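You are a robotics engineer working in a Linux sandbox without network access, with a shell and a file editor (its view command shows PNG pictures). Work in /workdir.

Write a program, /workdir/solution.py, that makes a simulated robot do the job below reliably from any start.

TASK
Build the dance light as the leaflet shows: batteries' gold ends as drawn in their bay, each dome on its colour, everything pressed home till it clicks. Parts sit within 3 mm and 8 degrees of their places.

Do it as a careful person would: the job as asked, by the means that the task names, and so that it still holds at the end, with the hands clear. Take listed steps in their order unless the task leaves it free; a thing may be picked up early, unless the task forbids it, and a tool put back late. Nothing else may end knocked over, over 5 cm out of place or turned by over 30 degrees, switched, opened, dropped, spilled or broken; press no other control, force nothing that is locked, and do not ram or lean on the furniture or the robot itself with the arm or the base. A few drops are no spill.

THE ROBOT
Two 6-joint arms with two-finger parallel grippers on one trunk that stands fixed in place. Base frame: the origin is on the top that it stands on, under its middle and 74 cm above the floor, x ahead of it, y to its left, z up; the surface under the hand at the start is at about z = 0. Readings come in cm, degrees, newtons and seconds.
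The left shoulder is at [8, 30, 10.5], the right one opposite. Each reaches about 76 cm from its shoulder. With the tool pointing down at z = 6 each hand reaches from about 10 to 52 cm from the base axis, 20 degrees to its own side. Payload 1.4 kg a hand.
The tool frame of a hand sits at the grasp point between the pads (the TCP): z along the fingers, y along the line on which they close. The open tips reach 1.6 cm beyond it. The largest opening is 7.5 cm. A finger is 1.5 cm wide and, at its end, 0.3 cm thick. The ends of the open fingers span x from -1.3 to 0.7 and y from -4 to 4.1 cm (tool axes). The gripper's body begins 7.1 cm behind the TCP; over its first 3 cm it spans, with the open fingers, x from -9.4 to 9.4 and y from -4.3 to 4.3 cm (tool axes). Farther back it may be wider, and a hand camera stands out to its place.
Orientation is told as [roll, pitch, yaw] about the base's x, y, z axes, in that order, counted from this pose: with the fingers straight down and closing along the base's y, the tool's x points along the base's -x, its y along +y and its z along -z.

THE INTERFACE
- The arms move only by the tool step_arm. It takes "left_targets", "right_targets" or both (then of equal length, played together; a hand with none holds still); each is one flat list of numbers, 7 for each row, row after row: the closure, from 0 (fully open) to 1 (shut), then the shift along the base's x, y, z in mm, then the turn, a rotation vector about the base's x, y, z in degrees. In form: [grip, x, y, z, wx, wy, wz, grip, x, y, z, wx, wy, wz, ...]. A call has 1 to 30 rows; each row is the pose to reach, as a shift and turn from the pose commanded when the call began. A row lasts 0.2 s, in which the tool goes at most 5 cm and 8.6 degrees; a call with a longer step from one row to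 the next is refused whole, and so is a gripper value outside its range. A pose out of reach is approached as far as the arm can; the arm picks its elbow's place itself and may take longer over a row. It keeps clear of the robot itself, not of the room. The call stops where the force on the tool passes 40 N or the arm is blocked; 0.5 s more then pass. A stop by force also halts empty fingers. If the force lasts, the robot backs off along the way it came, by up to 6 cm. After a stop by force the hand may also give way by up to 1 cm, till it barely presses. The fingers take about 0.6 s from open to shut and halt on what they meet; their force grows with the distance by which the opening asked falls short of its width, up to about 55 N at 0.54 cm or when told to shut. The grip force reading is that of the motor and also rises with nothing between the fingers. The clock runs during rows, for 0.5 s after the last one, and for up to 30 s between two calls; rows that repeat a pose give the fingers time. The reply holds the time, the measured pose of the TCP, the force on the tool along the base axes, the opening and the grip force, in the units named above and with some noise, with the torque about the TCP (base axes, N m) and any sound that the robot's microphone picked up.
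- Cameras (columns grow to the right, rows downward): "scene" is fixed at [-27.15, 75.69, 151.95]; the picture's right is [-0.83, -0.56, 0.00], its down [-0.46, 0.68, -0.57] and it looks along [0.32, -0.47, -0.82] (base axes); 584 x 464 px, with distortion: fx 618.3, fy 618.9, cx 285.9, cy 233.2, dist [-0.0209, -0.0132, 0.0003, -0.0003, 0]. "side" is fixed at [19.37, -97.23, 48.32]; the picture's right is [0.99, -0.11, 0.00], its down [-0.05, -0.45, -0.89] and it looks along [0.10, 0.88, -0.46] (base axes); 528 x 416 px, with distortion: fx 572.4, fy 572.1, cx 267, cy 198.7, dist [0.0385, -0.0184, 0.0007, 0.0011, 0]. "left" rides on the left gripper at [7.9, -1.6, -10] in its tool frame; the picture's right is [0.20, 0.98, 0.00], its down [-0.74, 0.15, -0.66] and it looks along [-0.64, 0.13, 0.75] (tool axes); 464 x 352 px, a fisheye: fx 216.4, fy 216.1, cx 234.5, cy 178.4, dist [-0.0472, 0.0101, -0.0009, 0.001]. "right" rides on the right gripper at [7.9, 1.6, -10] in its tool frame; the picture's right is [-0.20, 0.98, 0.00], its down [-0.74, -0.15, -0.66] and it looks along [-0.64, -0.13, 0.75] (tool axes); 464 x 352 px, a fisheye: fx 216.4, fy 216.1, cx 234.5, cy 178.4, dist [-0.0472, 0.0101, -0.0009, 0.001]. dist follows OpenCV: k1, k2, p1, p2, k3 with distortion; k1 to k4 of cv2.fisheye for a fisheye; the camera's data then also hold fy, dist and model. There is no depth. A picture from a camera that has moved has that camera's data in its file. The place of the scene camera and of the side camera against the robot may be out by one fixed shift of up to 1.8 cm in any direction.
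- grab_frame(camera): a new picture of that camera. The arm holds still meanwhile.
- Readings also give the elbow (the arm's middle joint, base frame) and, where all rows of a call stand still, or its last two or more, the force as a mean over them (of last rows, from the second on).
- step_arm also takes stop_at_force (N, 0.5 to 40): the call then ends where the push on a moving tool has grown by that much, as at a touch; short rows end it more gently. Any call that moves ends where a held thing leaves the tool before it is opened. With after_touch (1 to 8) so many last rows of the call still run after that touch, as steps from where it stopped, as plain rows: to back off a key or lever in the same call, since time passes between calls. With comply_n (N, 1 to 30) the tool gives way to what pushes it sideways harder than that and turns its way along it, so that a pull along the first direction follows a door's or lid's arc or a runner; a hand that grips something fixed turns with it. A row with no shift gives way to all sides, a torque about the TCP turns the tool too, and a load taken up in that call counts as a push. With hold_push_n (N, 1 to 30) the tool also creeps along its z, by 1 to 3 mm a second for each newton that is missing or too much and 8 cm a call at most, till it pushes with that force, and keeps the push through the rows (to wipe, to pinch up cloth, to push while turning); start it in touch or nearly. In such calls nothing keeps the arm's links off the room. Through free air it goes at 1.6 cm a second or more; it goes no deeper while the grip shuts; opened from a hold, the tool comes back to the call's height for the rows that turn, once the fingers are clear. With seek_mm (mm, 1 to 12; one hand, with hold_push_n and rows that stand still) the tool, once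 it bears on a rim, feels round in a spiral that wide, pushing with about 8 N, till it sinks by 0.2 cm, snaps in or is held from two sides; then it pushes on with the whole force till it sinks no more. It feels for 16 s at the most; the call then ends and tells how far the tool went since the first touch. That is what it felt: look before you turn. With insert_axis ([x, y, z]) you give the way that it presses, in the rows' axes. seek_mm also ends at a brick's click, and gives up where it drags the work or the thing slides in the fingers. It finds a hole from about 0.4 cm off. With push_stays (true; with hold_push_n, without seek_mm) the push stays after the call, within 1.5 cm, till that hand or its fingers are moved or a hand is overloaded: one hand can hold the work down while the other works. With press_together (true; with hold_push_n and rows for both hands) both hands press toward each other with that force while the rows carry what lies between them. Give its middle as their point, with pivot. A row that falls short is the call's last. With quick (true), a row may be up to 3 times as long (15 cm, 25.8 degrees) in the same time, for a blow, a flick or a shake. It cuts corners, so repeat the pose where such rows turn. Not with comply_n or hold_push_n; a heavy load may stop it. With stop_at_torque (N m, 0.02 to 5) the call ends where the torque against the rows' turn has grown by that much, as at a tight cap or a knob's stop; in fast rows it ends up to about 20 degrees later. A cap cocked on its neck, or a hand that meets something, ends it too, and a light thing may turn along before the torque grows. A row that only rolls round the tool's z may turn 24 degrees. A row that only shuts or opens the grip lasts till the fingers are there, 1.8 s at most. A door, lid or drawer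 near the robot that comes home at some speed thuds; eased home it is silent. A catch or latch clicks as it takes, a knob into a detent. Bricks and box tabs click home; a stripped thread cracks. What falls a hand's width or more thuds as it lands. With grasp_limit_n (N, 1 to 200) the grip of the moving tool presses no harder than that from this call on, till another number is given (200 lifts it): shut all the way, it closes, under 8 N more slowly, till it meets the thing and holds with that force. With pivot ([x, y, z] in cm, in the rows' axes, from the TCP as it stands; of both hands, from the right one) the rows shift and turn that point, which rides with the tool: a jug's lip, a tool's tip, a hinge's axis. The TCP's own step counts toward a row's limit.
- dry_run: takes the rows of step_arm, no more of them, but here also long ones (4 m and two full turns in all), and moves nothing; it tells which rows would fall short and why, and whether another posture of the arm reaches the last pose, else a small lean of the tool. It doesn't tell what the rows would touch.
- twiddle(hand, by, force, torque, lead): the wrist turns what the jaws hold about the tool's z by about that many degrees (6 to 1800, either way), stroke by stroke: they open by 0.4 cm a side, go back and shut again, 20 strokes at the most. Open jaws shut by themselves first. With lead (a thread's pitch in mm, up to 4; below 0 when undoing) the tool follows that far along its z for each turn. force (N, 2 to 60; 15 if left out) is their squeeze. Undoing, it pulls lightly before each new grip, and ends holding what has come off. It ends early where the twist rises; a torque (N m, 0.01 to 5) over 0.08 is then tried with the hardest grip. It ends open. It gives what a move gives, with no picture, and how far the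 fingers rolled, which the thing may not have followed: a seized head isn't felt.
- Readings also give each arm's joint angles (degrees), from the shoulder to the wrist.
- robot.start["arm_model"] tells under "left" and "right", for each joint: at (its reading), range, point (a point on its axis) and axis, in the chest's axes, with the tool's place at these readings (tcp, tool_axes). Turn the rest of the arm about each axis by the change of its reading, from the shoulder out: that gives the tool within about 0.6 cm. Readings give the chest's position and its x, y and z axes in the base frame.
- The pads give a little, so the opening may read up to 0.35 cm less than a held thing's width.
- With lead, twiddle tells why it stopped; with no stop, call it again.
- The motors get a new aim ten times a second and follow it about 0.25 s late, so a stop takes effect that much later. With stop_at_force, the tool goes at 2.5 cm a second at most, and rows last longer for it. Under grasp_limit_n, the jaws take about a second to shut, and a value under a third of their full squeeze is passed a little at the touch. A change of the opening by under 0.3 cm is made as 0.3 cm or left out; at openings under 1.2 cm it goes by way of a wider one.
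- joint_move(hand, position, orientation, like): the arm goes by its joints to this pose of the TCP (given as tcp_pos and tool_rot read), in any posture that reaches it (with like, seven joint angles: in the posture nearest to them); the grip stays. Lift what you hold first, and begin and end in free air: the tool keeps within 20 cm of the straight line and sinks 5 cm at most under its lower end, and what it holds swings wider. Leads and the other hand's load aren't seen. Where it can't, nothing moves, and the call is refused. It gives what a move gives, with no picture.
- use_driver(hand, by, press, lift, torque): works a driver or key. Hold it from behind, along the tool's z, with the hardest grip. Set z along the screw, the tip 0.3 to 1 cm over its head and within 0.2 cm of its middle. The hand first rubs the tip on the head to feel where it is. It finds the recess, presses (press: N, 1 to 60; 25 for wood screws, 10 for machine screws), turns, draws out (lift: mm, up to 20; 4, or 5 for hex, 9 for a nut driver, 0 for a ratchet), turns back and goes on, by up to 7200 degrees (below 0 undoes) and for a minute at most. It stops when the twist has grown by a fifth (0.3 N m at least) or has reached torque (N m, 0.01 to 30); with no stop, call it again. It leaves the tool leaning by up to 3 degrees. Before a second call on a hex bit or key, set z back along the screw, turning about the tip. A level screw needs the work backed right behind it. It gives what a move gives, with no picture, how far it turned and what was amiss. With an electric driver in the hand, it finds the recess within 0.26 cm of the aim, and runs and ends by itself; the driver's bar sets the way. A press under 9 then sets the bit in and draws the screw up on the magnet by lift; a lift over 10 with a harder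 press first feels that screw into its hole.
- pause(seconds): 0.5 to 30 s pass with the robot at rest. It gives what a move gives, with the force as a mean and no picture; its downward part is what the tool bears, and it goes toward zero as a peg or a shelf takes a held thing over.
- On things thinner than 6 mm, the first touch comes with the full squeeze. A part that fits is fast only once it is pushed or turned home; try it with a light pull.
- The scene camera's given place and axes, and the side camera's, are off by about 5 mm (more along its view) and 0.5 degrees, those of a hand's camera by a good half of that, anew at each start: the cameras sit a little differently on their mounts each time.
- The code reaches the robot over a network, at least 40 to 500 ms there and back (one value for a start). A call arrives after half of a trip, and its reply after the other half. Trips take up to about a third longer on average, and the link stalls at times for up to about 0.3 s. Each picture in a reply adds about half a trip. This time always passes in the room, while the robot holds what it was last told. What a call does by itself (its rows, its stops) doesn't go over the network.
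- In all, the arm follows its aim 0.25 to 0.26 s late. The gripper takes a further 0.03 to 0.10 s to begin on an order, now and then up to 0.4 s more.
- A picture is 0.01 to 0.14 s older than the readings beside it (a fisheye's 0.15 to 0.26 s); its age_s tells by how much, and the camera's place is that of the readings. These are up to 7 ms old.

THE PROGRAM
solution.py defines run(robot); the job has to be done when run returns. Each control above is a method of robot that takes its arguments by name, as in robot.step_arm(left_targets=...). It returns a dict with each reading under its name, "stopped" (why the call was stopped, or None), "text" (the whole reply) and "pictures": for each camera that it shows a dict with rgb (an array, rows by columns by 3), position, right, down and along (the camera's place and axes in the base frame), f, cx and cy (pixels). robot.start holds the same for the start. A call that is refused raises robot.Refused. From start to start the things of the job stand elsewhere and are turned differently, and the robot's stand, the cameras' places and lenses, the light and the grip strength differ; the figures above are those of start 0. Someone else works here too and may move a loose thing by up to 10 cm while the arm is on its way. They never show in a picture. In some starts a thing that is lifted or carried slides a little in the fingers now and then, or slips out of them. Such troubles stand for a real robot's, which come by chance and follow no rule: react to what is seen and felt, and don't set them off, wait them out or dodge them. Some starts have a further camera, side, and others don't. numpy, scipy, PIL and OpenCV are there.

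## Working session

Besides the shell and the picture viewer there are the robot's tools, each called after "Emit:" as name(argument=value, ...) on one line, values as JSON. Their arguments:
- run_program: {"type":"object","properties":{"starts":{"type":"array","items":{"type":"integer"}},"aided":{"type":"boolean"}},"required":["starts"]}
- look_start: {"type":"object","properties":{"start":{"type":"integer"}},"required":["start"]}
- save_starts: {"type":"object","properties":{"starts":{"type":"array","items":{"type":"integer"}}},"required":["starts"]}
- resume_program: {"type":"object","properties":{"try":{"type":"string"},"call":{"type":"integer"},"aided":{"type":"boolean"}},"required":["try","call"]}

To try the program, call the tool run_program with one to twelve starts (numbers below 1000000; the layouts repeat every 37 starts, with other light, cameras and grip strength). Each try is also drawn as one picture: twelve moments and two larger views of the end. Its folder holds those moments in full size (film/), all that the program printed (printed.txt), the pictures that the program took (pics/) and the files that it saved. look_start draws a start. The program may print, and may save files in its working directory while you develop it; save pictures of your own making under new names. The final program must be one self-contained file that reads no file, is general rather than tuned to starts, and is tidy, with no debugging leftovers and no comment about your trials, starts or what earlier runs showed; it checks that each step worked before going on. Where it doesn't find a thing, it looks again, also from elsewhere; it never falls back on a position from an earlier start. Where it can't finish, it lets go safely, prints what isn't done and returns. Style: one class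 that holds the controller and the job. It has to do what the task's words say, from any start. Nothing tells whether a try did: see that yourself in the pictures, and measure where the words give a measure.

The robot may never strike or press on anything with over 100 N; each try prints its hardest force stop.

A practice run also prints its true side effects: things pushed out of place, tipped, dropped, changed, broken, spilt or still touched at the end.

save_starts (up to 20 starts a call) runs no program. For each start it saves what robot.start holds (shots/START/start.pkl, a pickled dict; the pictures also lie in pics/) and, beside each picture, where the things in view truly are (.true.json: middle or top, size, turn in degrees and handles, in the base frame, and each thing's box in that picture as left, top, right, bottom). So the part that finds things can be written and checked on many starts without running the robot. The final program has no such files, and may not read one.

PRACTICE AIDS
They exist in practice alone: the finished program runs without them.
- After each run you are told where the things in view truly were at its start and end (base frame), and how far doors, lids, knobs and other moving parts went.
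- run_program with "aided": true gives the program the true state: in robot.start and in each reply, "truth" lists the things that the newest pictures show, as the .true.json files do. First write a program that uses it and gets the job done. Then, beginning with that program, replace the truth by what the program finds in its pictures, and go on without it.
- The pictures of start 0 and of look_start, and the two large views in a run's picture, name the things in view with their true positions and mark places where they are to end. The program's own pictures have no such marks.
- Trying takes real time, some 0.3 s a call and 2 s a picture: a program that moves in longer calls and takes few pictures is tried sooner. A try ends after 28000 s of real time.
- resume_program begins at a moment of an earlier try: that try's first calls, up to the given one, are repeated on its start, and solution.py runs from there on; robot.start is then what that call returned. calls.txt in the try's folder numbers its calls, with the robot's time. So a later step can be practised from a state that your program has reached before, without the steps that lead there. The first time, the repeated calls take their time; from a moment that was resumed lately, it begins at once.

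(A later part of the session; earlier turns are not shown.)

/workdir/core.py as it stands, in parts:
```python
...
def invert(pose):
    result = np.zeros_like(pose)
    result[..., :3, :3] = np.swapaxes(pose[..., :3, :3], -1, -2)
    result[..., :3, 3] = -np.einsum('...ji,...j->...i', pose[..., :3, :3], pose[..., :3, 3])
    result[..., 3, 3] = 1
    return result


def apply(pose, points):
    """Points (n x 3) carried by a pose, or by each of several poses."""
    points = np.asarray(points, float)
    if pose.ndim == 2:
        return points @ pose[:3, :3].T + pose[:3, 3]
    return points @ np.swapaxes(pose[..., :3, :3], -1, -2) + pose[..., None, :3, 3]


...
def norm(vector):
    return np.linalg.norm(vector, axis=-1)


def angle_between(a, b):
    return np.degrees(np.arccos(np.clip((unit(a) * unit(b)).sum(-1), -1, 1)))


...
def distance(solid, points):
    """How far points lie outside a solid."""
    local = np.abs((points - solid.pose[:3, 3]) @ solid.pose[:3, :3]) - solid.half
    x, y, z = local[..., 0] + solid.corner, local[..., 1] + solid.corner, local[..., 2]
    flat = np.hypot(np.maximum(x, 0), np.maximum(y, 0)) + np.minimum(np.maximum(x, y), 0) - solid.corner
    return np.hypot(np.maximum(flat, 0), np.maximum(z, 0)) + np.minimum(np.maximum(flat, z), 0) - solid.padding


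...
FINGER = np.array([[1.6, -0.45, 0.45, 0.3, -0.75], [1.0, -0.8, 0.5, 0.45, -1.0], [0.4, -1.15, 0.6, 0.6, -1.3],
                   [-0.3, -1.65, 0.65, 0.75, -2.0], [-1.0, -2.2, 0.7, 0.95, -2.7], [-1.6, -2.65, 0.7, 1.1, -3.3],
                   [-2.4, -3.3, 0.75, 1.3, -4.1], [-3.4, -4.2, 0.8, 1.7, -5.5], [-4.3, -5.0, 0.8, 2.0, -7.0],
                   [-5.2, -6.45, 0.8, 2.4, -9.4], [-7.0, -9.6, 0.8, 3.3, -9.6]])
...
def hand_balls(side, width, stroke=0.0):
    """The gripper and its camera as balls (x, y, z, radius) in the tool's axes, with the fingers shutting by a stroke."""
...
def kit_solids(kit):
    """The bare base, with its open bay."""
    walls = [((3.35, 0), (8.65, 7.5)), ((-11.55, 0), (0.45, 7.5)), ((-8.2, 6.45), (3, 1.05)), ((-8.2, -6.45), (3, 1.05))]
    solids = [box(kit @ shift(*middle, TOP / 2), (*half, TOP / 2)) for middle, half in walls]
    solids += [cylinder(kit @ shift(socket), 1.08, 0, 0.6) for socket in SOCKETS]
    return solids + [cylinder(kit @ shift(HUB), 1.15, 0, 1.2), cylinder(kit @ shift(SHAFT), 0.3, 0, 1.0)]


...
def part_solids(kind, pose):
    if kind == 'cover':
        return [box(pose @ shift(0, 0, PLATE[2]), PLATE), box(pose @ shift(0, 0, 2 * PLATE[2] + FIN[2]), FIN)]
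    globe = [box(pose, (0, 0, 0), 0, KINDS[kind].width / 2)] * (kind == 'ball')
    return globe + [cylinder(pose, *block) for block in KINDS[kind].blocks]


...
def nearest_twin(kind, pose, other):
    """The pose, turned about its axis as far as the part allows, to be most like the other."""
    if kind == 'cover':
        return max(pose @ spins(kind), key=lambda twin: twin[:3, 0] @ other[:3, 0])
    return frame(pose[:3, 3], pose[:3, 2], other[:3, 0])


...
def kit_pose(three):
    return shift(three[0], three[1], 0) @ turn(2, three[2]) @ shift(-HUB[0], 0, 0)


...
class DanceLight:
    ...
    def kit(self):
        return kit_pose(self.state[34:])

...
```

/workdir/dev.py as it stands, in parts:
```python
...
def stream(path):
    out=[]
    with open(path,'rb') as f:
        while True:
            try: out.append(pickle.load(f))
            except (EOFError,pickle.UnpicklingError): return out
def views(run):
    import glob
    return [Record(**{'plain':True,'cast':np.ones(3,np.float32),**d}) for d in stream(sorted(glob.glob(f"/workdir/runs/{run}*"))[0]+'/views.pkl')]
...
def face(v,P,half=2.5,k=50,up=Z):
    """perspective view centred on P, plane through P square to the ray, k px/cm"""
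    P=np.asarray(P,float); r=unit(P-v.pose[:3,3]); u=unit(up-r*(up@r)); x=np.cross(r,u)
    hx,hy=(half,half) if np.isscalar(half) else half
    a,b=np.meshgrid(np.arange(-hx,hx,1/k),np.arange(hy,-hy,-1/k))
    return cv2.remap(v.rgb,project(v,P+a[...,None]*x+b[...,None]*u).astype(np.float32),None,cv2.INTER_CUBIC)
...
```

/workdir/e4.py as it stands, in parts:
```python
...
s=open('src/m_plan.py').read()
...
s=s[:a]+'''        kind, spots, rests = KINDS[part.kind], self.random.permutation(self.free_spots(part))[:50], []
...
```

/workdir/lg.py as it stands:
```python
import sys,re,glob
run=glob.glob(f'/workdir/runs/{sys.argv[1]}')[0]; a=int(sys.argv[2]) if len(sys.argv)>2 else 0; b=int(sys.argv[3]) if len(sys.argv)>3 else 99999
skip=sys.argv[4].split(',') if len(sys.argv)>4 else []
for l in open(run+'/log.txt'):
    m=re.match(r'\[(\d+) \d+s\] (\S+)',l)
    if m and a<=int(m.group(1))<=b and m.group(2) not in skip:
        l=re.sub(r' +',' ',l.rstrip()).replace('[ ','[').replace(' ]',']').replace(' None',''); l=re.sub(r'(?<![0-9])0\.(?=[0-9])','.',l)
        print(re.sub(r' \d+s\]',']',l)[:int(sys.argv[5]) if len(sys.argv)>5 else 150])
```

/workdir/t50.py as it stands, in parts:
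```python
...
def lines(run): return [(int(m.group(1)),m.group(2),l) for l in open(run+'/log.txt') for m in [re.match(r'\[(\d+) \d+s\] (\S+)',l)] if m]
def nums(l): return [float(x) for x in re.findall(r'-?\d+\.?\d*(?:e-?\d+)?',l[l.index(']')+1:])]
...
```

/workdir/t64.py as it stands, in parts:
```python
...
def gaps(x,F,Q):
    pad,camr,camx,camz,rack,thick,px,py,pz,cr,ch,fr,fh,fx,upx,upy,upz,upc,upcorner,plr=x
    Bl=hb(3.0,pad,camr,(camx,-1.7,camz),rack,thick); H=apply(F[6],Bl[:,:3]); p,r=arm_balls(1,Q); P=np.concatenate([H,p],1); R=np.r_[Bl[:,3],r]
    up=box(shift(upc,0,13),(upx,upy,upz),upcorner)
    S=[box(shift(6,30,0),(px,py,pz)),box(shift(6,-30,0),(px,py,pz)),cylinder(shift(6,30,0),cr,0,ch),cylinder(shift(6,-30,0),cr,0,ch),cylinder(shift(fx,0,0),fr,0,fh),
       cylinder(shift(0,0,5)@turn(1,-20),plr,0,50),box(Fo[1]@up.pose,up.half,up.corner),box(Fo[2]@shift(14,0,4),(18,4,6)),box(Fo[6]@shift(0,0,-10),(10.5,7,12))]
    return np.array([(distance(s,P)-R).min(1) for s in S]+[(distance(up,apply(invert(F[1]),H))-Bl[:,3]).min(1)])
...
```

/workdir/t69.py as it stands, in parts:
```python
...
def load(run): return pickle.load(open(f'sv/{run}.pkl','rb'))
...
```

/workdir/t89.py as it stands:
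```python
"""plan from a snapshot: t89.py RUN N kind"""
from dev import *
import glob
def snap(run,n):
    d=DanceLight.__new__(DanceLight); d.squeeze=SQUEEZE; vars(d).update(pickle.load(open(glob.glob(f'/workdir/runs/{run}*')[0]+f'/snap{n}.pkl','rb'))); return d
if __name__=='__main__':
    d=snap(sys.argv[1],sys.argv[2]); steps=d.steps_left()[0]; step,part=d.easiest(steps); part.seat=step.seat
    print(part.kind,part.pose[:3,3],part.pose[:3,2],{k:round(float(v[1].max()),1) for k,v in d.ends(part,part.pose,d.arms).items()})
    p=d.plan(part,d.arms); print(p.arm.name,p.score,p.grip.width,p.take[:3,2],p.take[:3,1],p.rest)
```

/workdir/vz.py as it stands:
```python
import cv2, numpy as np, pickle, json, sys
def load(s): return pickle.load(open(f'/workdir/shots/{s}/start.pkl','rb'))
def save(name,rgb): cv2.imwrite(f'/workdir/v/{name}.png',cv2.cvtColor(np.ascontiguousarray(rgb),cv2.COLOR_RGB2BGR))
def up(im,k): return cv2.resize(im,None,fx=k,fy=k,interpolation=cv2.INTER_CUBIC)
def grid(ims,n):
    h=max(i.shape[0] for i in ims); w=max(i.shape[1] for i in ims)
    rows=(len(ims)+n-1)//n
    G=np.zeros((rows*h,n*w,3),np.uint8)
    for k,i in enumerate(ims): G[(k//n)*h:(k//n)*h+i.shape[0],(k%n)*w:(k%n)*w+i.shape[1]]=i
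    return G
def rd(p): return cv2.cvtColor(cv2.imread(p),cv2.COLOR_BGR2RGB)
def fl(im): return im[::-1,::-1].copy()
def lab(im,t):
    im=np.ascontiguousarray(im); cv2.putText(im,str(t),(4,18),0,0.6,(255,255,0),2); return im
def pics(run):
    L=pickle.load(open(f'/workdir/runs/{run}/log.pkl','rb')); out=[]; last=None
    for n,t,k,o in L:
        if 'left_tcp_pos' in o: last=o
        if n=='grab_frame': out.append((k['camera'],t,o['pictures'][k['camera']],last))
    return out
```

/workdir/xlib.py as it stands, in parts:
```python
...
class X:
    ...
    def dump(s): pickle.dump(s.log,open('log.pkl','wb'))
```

```bash
cd /workdir; export OMP_NUM_THREADS=1 OPENBLAS_NUM_THREADS=1; cat > t90.py <<'E'
"""bulb episodes: gap of the hand to the base by distance from the tip"""
from t50 import *
def eps(run):
    L=lines(run); V=[{k:x for k,x in v.items() if k in('call','held','tool','arm','q','state')} for v in stream(run+'/views.pkl') if v['held']]
    E=[]; cur=None
    for n,w,l in L:
        if w=='held':
            if cur is None or cur.pecks and cur.kind!='ball':
                v=[v for v in V if v['call']<=n][-1]
                cur=Record(run=run,n=n,kind=v['held']['kind'],v=v,held=nums(l),pecks=[],presses=[],end='',clicked=False); E.append(cur)
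        elif cur and w=='peck': cur.pecks.append(nums(l))
        elif cur and w=='press': cur.presses.append(nums(l))
        elif cur and w=='snap': cur.clicked=True
        elif cur and w=='fasten': cur.end='F'; cur=None
        elif w in('=====','Setback:'): cur=None
    return E
if __name__=='__main__':
  out=[]
  for run in sorted(glob.glob('/workdir/runs/'+sys.argv[1])):
    for e in eps(run):
        if e.kind!=sys.argv[2]: continue
        h=e.v['held']; kit=kit_pose(e.v['state'][34:]); goal=kit@h['seat']
        tool=nearest_twin(e.kind,goal,e.v['tool']@h['grasp'])@invert(h['grasp']); side=1 if e.v['arm']=='left' else -1
        b=hand_balls(side,h['grip'].width); P=apply(tool,b[:,:3]); D=np.min([distance(s,P) for s in kit_solids(kit)],0)-b[:,3]; r=norm(b[:,:3]-[0,0,1.6])
        g=invert(h['grasp']); lean=angle_between(g[:3,2],-Z); low=apply(g,[[x,0,1.6] for x in(-.75,.75)])[:,2].min()
        e.gaps=[D[(r>=a)&(r<c)].min() for a,c in((0,2),(2,5),(5,9),(9,99))]; e.lean,e.low=lean,low; out.append(e)
  pickle.dump(out,open('eps_%s.pkl'%sys.argv[2],'wb'))
  for e in sorted(out,key=lambda e:min(e.gaps[1:])):
    z=[p[5] for p in e.pecks]
    print(e.run.split('start')[1],e.n,e.v['arm'][0],'lean%.0f low%.2f'%(e.lean,e.low),np.array(e.gaps),'OK' if e.clicked else '--',e.end,len(e.presses),' '.join('%d'%round(100*x) for x in z))
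E
python3 t90.py '03[46]_*' bulb | cut -c1-130
```

```text
60 383 r lean40 low0.23 [0.28 0.4  0.45 0.1 ] --  0 89 88 89 80 95 85 88 91 92 100 90 82 97 78
60 449 r lean41 low0.26 [0.31 0.36 0.39 0.19] --  0 101 93 102 93 101 99 102 102 93 107 90 105 89 112
45 324 l lean51 low0.27 [0.31 0.37 0.21 0.51] --  3 23 22 46 20 23 22 20 49 47 22 20 21 24 23
55 311 l lean50 low0.37 [0.42 0.99 0.36 0.22] OK  1 -9
45 256 l lean50 low0.25 [0.29 0.38 0.24 0.51] --  3 13 18 14 14 18 16 12 12 47 21 50 18 18 49
56 499 r lean41 low0.31 [0.36 0.4  0.43 0.24] --  0 113 113 120
38 278 l lean50 low0.38 [0.43 0.27 0.43 1.4 ] -- F 4 36 33 32 32 32 33 35 -10 -10 -11
39 408 l lean50 low0.29 [0.34 0.95 0.35 0.28] OK  3 26 25 26 20 23 -21
59 385 l lean40 low0.25 [0.3  0.77 0.96 0.31] --  1 46 40 42 46 40 47 39 37 44 45 41 42 49 44
56 294 l lean55 low0.25 [0.3  0.56 0.32 1.45] OK  1 -3
58 285 r lean50 low0.28 [0.33 0.63 0.32 0.5 ] OK  1 -10
39 355 r lean60 low0.27 [0.32 0.33 1.13 3.66] OK  1 1
59 329 r lean55 low0.23 [0.28 0.53 0.34 2.  ] OK  1 -2
42 370 r lean50 low0.31 [0.36 0.7  0.34 0.67] OK  1 11
56 435 r lean40 low0.32 [0.37 0.47 0.51 0.35] --  0 106 101 105 107 105 109 108 108 95 112 95 119 101 114
39 254 l lean55 low0.30 [0.35 0.6  0.35 1.37] OK  1 -11
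42 606 r lean55 low0.35 [0.39 0.61 0.35 1.82] OK  1 12
60 598 l lean40 low0.26 [0.31 0.83 1.01 0.35] --  0 63 70 67 67 69 65 77 62 67 73 64 68 70 67
60 222 r lean55 low0.28 [0.33 0.59 0.36 1.77] OK  1 -1
53 267 l lean60 low0.32 [0.37 0.36 1.12 3.7 ] OK  1 -3
57 393 l lean55 low0.33 [0.38 0.61 0.36 1.76] OK  1 -2
59 605 l lean40 low0.18 [0.23 0.77 0.98 0.37] --  0 63 70 63 63 63 64 62 71 65 70 69 70 70 68
59 785 l lean40 low0.27 [0.32 0.77 1.07 0.38] --  0 52 53 53 51 52 52 54 52 47 51 53 51 53 54
58 494 l lean55 low0.37 [0.42 0.65 0.4  1.95] OK  1 -11
38 248 l lean55 low0.37 [0.42 0.66 0.41 2.05] OK  1 5
60 658 l lean40 low0.26 [0.3  0.87 1.05 0.41] --  0 67 68 69 77 68 74 73 73 69 82 67 77 66 75
58 229 r lean55 low0.25 [0.3  0.55 0.42 2.17] OK  1 7
38 577 l lean50 low0.38 [0.43 1.02 0.42 1.6 ] OK  1 -1
56 323 l lean50 low0.43 [0.48 0.51 0.44 0.81] OK  1 -3
39 485 l lean40 low0.39 [0.44 1.41 1.6  0.44] OK  1 -13
57 505 l lean45 low0.32 [0.36 0.88 0.45 0.8 ] OK  1 -11
58 387 l lean40 low0.32 [0.37 1.32 1.57 0.46] OK  1 -12
44 515 l lean50 low0.34 [0.39 0.97 0.46 1.16] OK  1 39 38 -10
60 281 l lean55 low0.35 [0.39 0.62 0.47 2.28] OK  1 -5
54 246 l lean60 low0.26 [0.31 0.48 1.68 4.64] OK  1 -3
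59 241 l lean60 low0.28 [0.32 0.48 1.59 4.39] OK  1 -16
38 424 r lean60 low0.39 [0.44 0.48 1.29 4.06] --  0 
58 336 l lean39 low0.29 [0.33 0.48 0.54 0.51] OK  1 -24
55 567 r lean60 low0.32 [0.37 0.49 1.32 3.98] OK  1 -16
55 254 l lean55 low0.43 [0.47 0.7  0.49 2.24] OK  1 -5
53 435 l lean40 low0.41 [0.45 1.5  1.65 0.5 ] OK  1 -3
42 492 l lean60 low0.29 [0.33 0.5  1.55 4.31] OK  1 -4
56 610 r lean40 low0.47 [0.52 1.39 1.66 0.51] OK  1 -5
39 604 r lean60 low0.33 [0.38 0.52 1.66 4.6 ] OK  1 -5
56 377 r lean45 low0.32 [0.36 0.74 0.8  0.53] OK  1 -6
59 273 l lean45 low0.35 [0.4  1.32 0.98 0.55] OK  1 -3
55 365 l lean40 low0.29 [0.34 1.04 1.11 0.56] OK  1 -8
59 213 l lean60 low0.37 [0.41 0.56 1.5  4.28] OK  1 -6
44 462 l lean50 low0.33 [0.37 0.99 0.57 1.29] OK  1 -7
42 312 l lean55 low0.24 [0.28 0.58 1.14 3.49] OK  1 4
38 367 l lean45 low0.39 [0.44 1.25 0.99 0.59] OK  1 9
55 465 r lean45 low0.27 [0.31 0.69 0.64 0.59] OK  1 -3
60 543 r lean40 low0.51 [0.56 1.42 1.71 0.59] OK  1 52 14
59 669 l lean38 low0.19 [0.24 0.9  1.1  0.6 ] --  0 58 58 57 66 63 65 64 64 68 65 67 55 64 52
53 240 l lean45 low0.35 [0.4  1.23 1.   0.61] OK  1 1
39 223 l lean55 low0.34 [0.38 0.62 0.63 2.68] OK  1 -7
57 453 l lean45 low0.35 [0.4  1.03 0.98 0.64] OK  1 -4
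42 551 r lean40 low0.51 [0.56 1.45 1.96 0.64] OK  1 -16
60 253 l lean55 low0.30 [0.35 0.65 1.23 3.65] OK  1 -8
58 441 l lean55 low0.32 [0.37 0.65 1.15 3.47] OK  1 -9
45 202 l lean55 low0.45 [0.49 0.74 0.67 2.6 ] OK  1 -5
54 275 l lean45 low0.37 [0.41 0.79 0.74 0.68] OK  1 -19
53 319 l lean55 low0.31 [0.36 0.71 1.36 3.95] OK  1 -4
44 254 l lean45 low0.37 [0.42 0.77 0.72 1.06] OK  1 -17
59 852 l lean38 low0.31 [0.36 0.93 1.26 0.76] --  1 53 55 54 54 54 55 58 53 57 54 54 58 54 69
54 217 l lean55 low0.28 [0.32 0.77 1.83 4.66] OK  1 -2
44 407 l lean40 low0.39 [0.44 1.48 1.61 0.77] OK  1 -21
44 357 l lean55 low0.30 [0.35 0.79 1.87 4.72] OK  1 9
56 260 l lean55 low0.35 [0.39 0.81 1.48 4.04] OK  1 -5
59 451 l lean38 low0.32 [0.37 0.97 1.3  0.84] --  0 47 48 46 46 44 47 48 48 49 45 45 48 46 47
57 207 l lean55 low0.36 [0.41 0.84 1.65 4.33] OK  1 -3
57 262 l lean55 low0.37 [0.42 0.84 2.01 5.01] OK  1 -1
44 307 l lean55 low0.35 [0.4  0.85 2.   4.85] OK  1 -11
56 548 r lean50 low0.26 [0.31 0.9  0.99 3.58] OK  1 1
55 281 l lean50 low0.37 [0.42 1.02 1.41 3.8 ] OK  1 -7
57 338 r lean45 low0.41 [0.45 1.22 1.04 1.89] OK  1 -10
38 462 r lean50 low0.38 [0.43 1.06 1.45 3.8 ] OK  0 38 -8
38 523 r lean45 low0.39 [0.43 1.35 1.06 1.29] OK  1 5
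53 492 l lean40 low0.32 [0.36 1.11 1.23 1.18] OK  1 -4
54 390 l lean44 low0.30 [0.33 1.17 1.6  3.51] --  0 59 60 62 63 59 60 62 59 62 60 61 58 57 62
60 331 r lean45 low0.32 [0.36 1.22 1.28 2.18] OK  1 -11
54 326 l lean45 low0.28 [0.33 1.22 1.52 3.49] --  2 55 53 57 57 23 56 56 56 56 57 56 55 55 58
54 588 l lean45 low0.33 [0.37 1.32 1.65 3.63] OK  1 -1
54 645 r lean40 low0.44 [0.48 1.42 1.66 2.25] OK  1 -15
53 383 l lean40 low0.31 [0.36 1.45 1.55 1.61] OK  1 -11
59 949 l lean1 low0.22 [0.27 1.61 4.11 6.25] OK  1 56 5
42 443 l lean0 low0.22 [0.27 1.63 4.09 6.04] OK  1 4
59 546 l lean0 low0.21 [0.25 1.64 3.79 5.98] OK  1 54 52 5
60 756 r lean0 low0.36 [0.41 1.79 4.01 5.86] OK  1 69 17
54 483 l lean0 low0.44 [0.48 1.88 3.85 6.22] OK  1 68 22
```

```bash
cd /workdir; export OMP_NUM_THREADS=1 OPENBLAS_NUM_THREADS=1; cat > t91.py <<'E'
"""raw hand views at episodes: t91.py prefix start:call ..."""
from dev import *
import vz
ims=[]
for a in sys.argv[2:]:
    s,n=a.split(':'); v=[v for v in views(f'{sys.argv[1]}_start{s}') if v.call<=int(n)][-1]
    im=v.rgb.copy()
    if v.held:
        p=v.tool@v.held['grasp']; c=face(v,apply(p,0.6*Z),2.2,50); c=cv2.resize(c,(150,150)); im[:150,:150]=c
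    ims.append(vz.lab(im,a))
vz.save('a',vz.grid(ims,3))
E
python3 t91.py 036 60:383 56:435 59:385 59:605 54:326 45:256; for a in 60:383 56:435 59:385 59:605 54:326; do s=${a%:*}; n=${a#*:}; python3 lg.py 036_start$s $((n-20)) $((n+12)) kit,inspect 130; echo; done
```

```text
[369] plan right True -5.27 1.4 [.76 0. -.65] [-.59 .26 -.77] [33.49 17.11 116.07 72.35 58.23 48.04]
[373] hover [.08 .04 -.07] .76 .02
[376] shut 1.26 [-.01 -.03 1.29]
[383] held [-.11 .02 -.04] .98 .57 1.26
[388] peck [0. 0. 0.] [.01 .02 .89] 13.4 .04 .0
[393] peck [.04 0. .36] [.17 .09 .88] 9.2 .02 .0

[419] plan right True -1.16 1.4 [.39 .66 -.64] [.52 -.38 -.77] [64.35 34.27 87.98 69.74 129.34 -77.63]
[423] hover [-.11 .11 .02] .72 -.05
[428] shut 1.25 [.14 -.07 1.33]
[435] held [.06 -.04 -0.] .82 .7 1.25
[439] peck [0. 0. 0.] [.03 -.01 1.06] 10.3 .03 .0
[442] peck [-.08 0. .46] [.03 0. 1.01] 7.0 .01 .0
[447] peck [-.16 0. .58] [-.26 .02 1.05] 7.9 .01 .0

[369] plan left True 1.48 1.4 [.39 -.66 -.64] [-.59 -.26 -.77] [36.22 24.2 105.83 74.22 54.98 55.47]
[374] hover [0. -.05 .08] .65 -.12
[378] shut 1.26 [-.02 .04 1.3]
[385] held [-.03 -.06 -.06] 2.34 .66 1.26
[389] peck [0. 0. 0.] [.03 .04 .46] 5.5 .17 .02
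[390] press 18 [.27 -.04 -.33] [-1.1 -2.2 21.2] False
[395] peck [-.04 -.04 .04] [-.07 -.05 .4] 7.3 .09 .02

[590] plan left True -1.45 1.4 [.38 .67 -.64] [-.59 -.26 -.77] [36.27 24.15 105.85 74.21 55. 55.53]
[595] hover [.06 .04 .12] .58 -.07
[598] shut 1.26 [-.02 .41 1.21]
[605] held [-.02 -.13 -0.] 1.15 .6 1.26
[610] peck [0. 0. 0.] [-.03 -.11 .63] 10.3 .07 .01
[613] peck [.04 .04 .17] [-.23 .16 .7] 7.7 .0 .0

[311] plan left True 1.54 1.4 [.41 .57 -.71] [.65 .29 -.71] [80.28 27.86 101.23 65.93 131.21 -72.49]
[315] hover [-0. .09 .01] .66 .02
[318] shut 1.23 [.05 .42 1.24]
[326] held [.12 -.17 -.01] 1.25 .57 1.23
[330] peck [0. 0. -0.] [.18 .1 .55] 5.5 .03 .0
[334] peck [-.04 0. .1] [-.01 -.07 .53] 5.7 .06 .01
```

View /workdir/v/a.png

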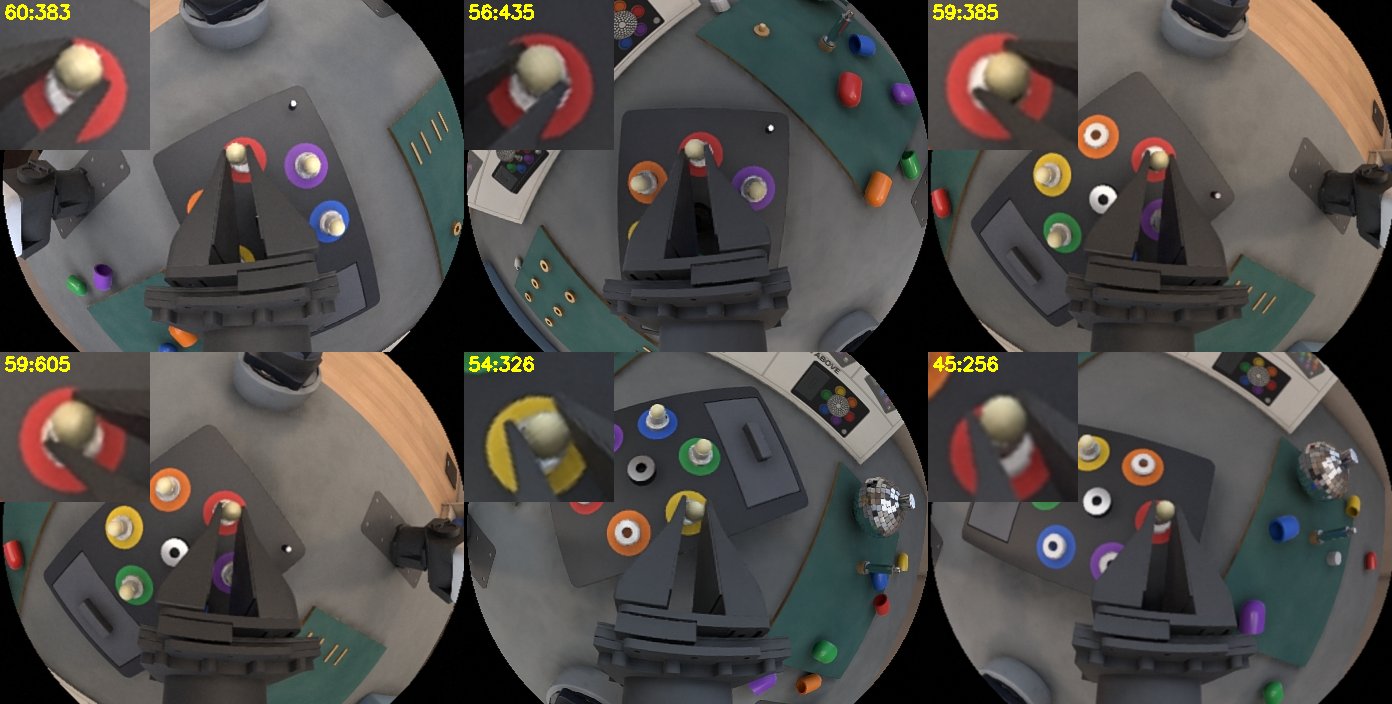

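```bash
cd /workdir; export OMP_NUM_THREADS=1 OPENBLAS_NUM_THREADS=1; cat > t92.py <<'E'
from t90 import *
from t89 import snap
E=pickle.load(open('eps_%s.pkl'%sys.argv[1],'rb'))
def dense(side,width):
    zs=np.arange(1.6,-7.01,-.2); th=np.interp(-zs,-FINGER[:,0],FINGER[:,3]); ed=np.interp(-zs,-FINGER[:,0],FINGER[:,4])
    P=[(e,s*(width/2+t*f),z,np.interp(z,(-3,0),(.2,0))) for z,t,e in zip(zs,th,ed) for f in np.linspace(0,1,8) for s in(1,-1)]
    R=[(-9.4,y,z,0) for y in np.arange(-4.3,4.31,.215) for z in np.arange(-7.1,-10.2,-.3)]
    return np.array(P),np.array(R)
out=[]
for e in E:
    ns=sorted(int(f.split('snap')[1][:-4]) for f in glob.glob(e.run+'/snap*.pkl')); d=snap(os.path.basename(e.run),max(n for n in ns if n<=e.n)) if (os:=__import__('os')) else 0
    h=e.v['held']; kit=kit_pose(e.v['state'][34:]); goal=kit@h['seat']
    tool=nearest_twin(e.kind,goal,e.v['tool']@h['grasp'])@invert(h['grasp']); side=1 if e.v['arm']=='left' else -1
    S=[s for p in d.parts if p.built and norm(p.seat[:3,3]-h['seat'][:3,3])>1 for s in part_solids(p.kind,kit@p.seat)]+kit_solids(kit)[4:]
    S=[s for s in S if norm((s.pose-goal)[:2,3])>1]
    r=[]
    for b in (hand_balls(side,h['grip'].width),*dense(side,h['grip'].width)):
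        D=np.min([distance(s,apply(tool,b[:,:3])) for s in S],0)-b[:,3]; r+=[(D.min(),b[D.argmin(),:3])]
    out.append((min(r[1][0],r[2][0]),e,r))
for g,e,r in sorted(out,key=lambda o:o[0])[:int(sys.argv[2])]:
    z=[p[5] for p in e.pecks]
    print(e.run.split('start')[1],e.n,'lean%.0f'%e.lean,'old %.2f'%r[0][0],'fing %.2f'%r[1][0],r[1][1].round(1),'rack %.2f'%r[2][0],'OK' if e.clicked else '--',' '.join('%d'%round(100*x) for x in z[:6]))
E
python3 t92.py bulb 32
```

```text
59 385 lean40 old -0.26 fing -0.88 [-6.8 -2.1 -4.2] rack 2.23 -- 46 40 42 46 40 47
59 605 lean40 old -0.33 fing -0.84 [-6.8 -2.1 -4.2] rack 2.33 -- 63 70 63 63 63 64
59 451 lean38 old -0.34 fing -0.82 [-6.8 -2.1 -4.2] rack 2.81 -- 47 48 46 46 44 47
59 852 lean38 old -0.35 fing -0.80 [-6.8 -2.1 -4.2] rack 2.75 -- 53 55 54 54 54 55
60 383 lean40 old -0.37 fing -0.78 [-6.8 -2.1 -4.2] rack 2.06 -- 89 88 89 80 95 85
59 669 lean38 old -0.39 fing -0.78 [-6.8 -2.1 -4.2] rack 2.57 -- 58 58 57 66 63 65
59 785 lean40 old -0.33 fing -0.77 [-3.9  1.4 -2.2] rack 2.37 -- 52 53 53 51 52 52
60 658 lean40 old -0.48 fing -0.77 [-6.8 -2.4 -4.2] rack 2.44 -- 67 68 69 77 68 74
60 598 lean40 old -0.43 fing -0.75 [-6.8 -2.4 -4.2] rack 2.35 -- 63 70 67 67 69 65
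60 449 lean41 old -0.35 fing -0.70 [-6.8 -2.4 -4.2] rack 1.95 -- 101 93 102 93 101 99
56 435 lean40 old 0.06 fing -0.62 [-7.8 -2.2 -4.6] rack 1.86 -- 106 101 105 107 105 109
56 499 lean41 old 0.07 fing -0.59 [-7.8 -1.9 -4.6] rack 1.95 -- 113 113 120
45 256 lean50 old 0.24 fing -0.36 [-4.7  1.5 -2.8] rack 6.17 -- 13 18 14 14 18 16
45 324 lean51 old 0.24 fing -0.34 [-4.7  1.5 -2.8] rack 6.19 -- 23 22 46 20 23 22
38 278 lean50 old 0.27 fing -0.03 [-3.7  1.2 -2. ] rack 7.37 -- 36 33 32 32 32 33
57 505 lean45 old 0.45 fing 0.12 [-4.9  1.1 -3. ] rack 6.24 OK -11
39 485 lean40 old 0.37 fing 0.27 [-4.9 -0.9 -3. ] rack 3.07 OK -13
53 435 lean40 old 0.40 fing 0.37 [-3.7 -1.9 -2. ] rack 3.15 OK -3
58 336 lean39 old 0.48 fing 0.39 [-8.3 -0.7 -4.8] rack 2.28 OK -24
42 551 lean40 old 0.50 fing 0.40 [-4.9  0.7 -3. ] rack 3.29 OK -16
53 492 lean40 old 0.47 fing 0.48 [-3.5 -1.8 -1.8] rack 3.55 OK -4
56 323 lean50 old 0.51 fing 0.48 [-3.5  1.8 -1.8] rack 6.30 OK -3
55 465 lean45 old 0.64 fing 0.51 [-4.7  1.1 -2.8] rack 5.47 OK -3
54 275 lean45 old 0.74 fing 0.60 [-4.7 -1.3 -2.8] rack 5.42 OK -19
44 254 lean45 old 0.72 fing 0.62 [-4.7  2.2 -2.8] rack 6.65 OK -17
58 285 lean50 old 0.63 fing 0.62 [-3.5  1.8 -1.8] rack 3.75 OK -10
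42 370 lean50 old 0.70 fing 0.70 [-3.3  1.8 -1.6] rack 3.90 OK 11
56 377 lean45 old 0.74 fing 0.72 [-3.7 -1.9 -2. ] rack 2.86 OK -6
56 610 lean40 old 0.77 fing 0.77 [-9.4 -3.1 -5.2] rack 2.69 OK -5
38 367 lean45 old 1.11 fing 0.96 [-6.2  2.5 -3.8] rack 3.88 OK 9
44 515 lean50 old 0.97 fing 0.97 [-3.3 -1.8 -1.6] rack 4.73 OK 39 38 -10
39 254 lean55 old 1.02 fing 1.01 [-3.1 -1.7 -1.4] rack 7.75 OK -11
```

```bash
cd /workdir && wc -l src/*.py
```

```text
   233 src/a_geometry.py
   254 src/b_shapes.py
   195 src/c_kitvision.py
   316 src/d_partvision.py
   217 src/e_room.py
   451 src/k_control.py
   118 src/m_plan.py
   334 src/n_handle.py
    93 src/p_job.py
  2211 total
Self-collision fit (t64/t65): feet = box(3.6,10.2,z<5.6)+cyl r5.5 h13.7, upper arm box(-1.3;4.9,3.2,16.3,corner3.5), +-0.8. Rotvec wraps at 180deg within a call -> max 20 rows/call.
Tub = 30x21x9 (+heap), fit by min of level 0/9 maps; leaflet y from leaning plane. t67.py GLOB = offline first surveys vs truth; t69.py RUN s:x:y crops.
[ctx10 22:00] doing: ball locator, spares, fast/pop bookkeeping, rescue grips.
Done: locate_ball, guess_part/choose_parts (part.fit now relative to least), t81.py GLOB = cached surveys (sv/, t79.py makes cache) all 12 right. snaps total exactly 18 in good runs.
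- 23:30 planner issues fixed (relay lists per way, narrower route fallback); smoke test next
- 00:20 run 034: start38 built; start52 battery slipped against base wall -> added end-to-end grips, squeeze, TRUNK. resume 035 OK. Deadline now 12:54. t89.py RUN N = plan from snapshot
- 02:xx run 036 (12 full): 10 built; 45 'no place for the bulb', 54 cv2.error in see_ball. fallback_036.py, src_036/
```

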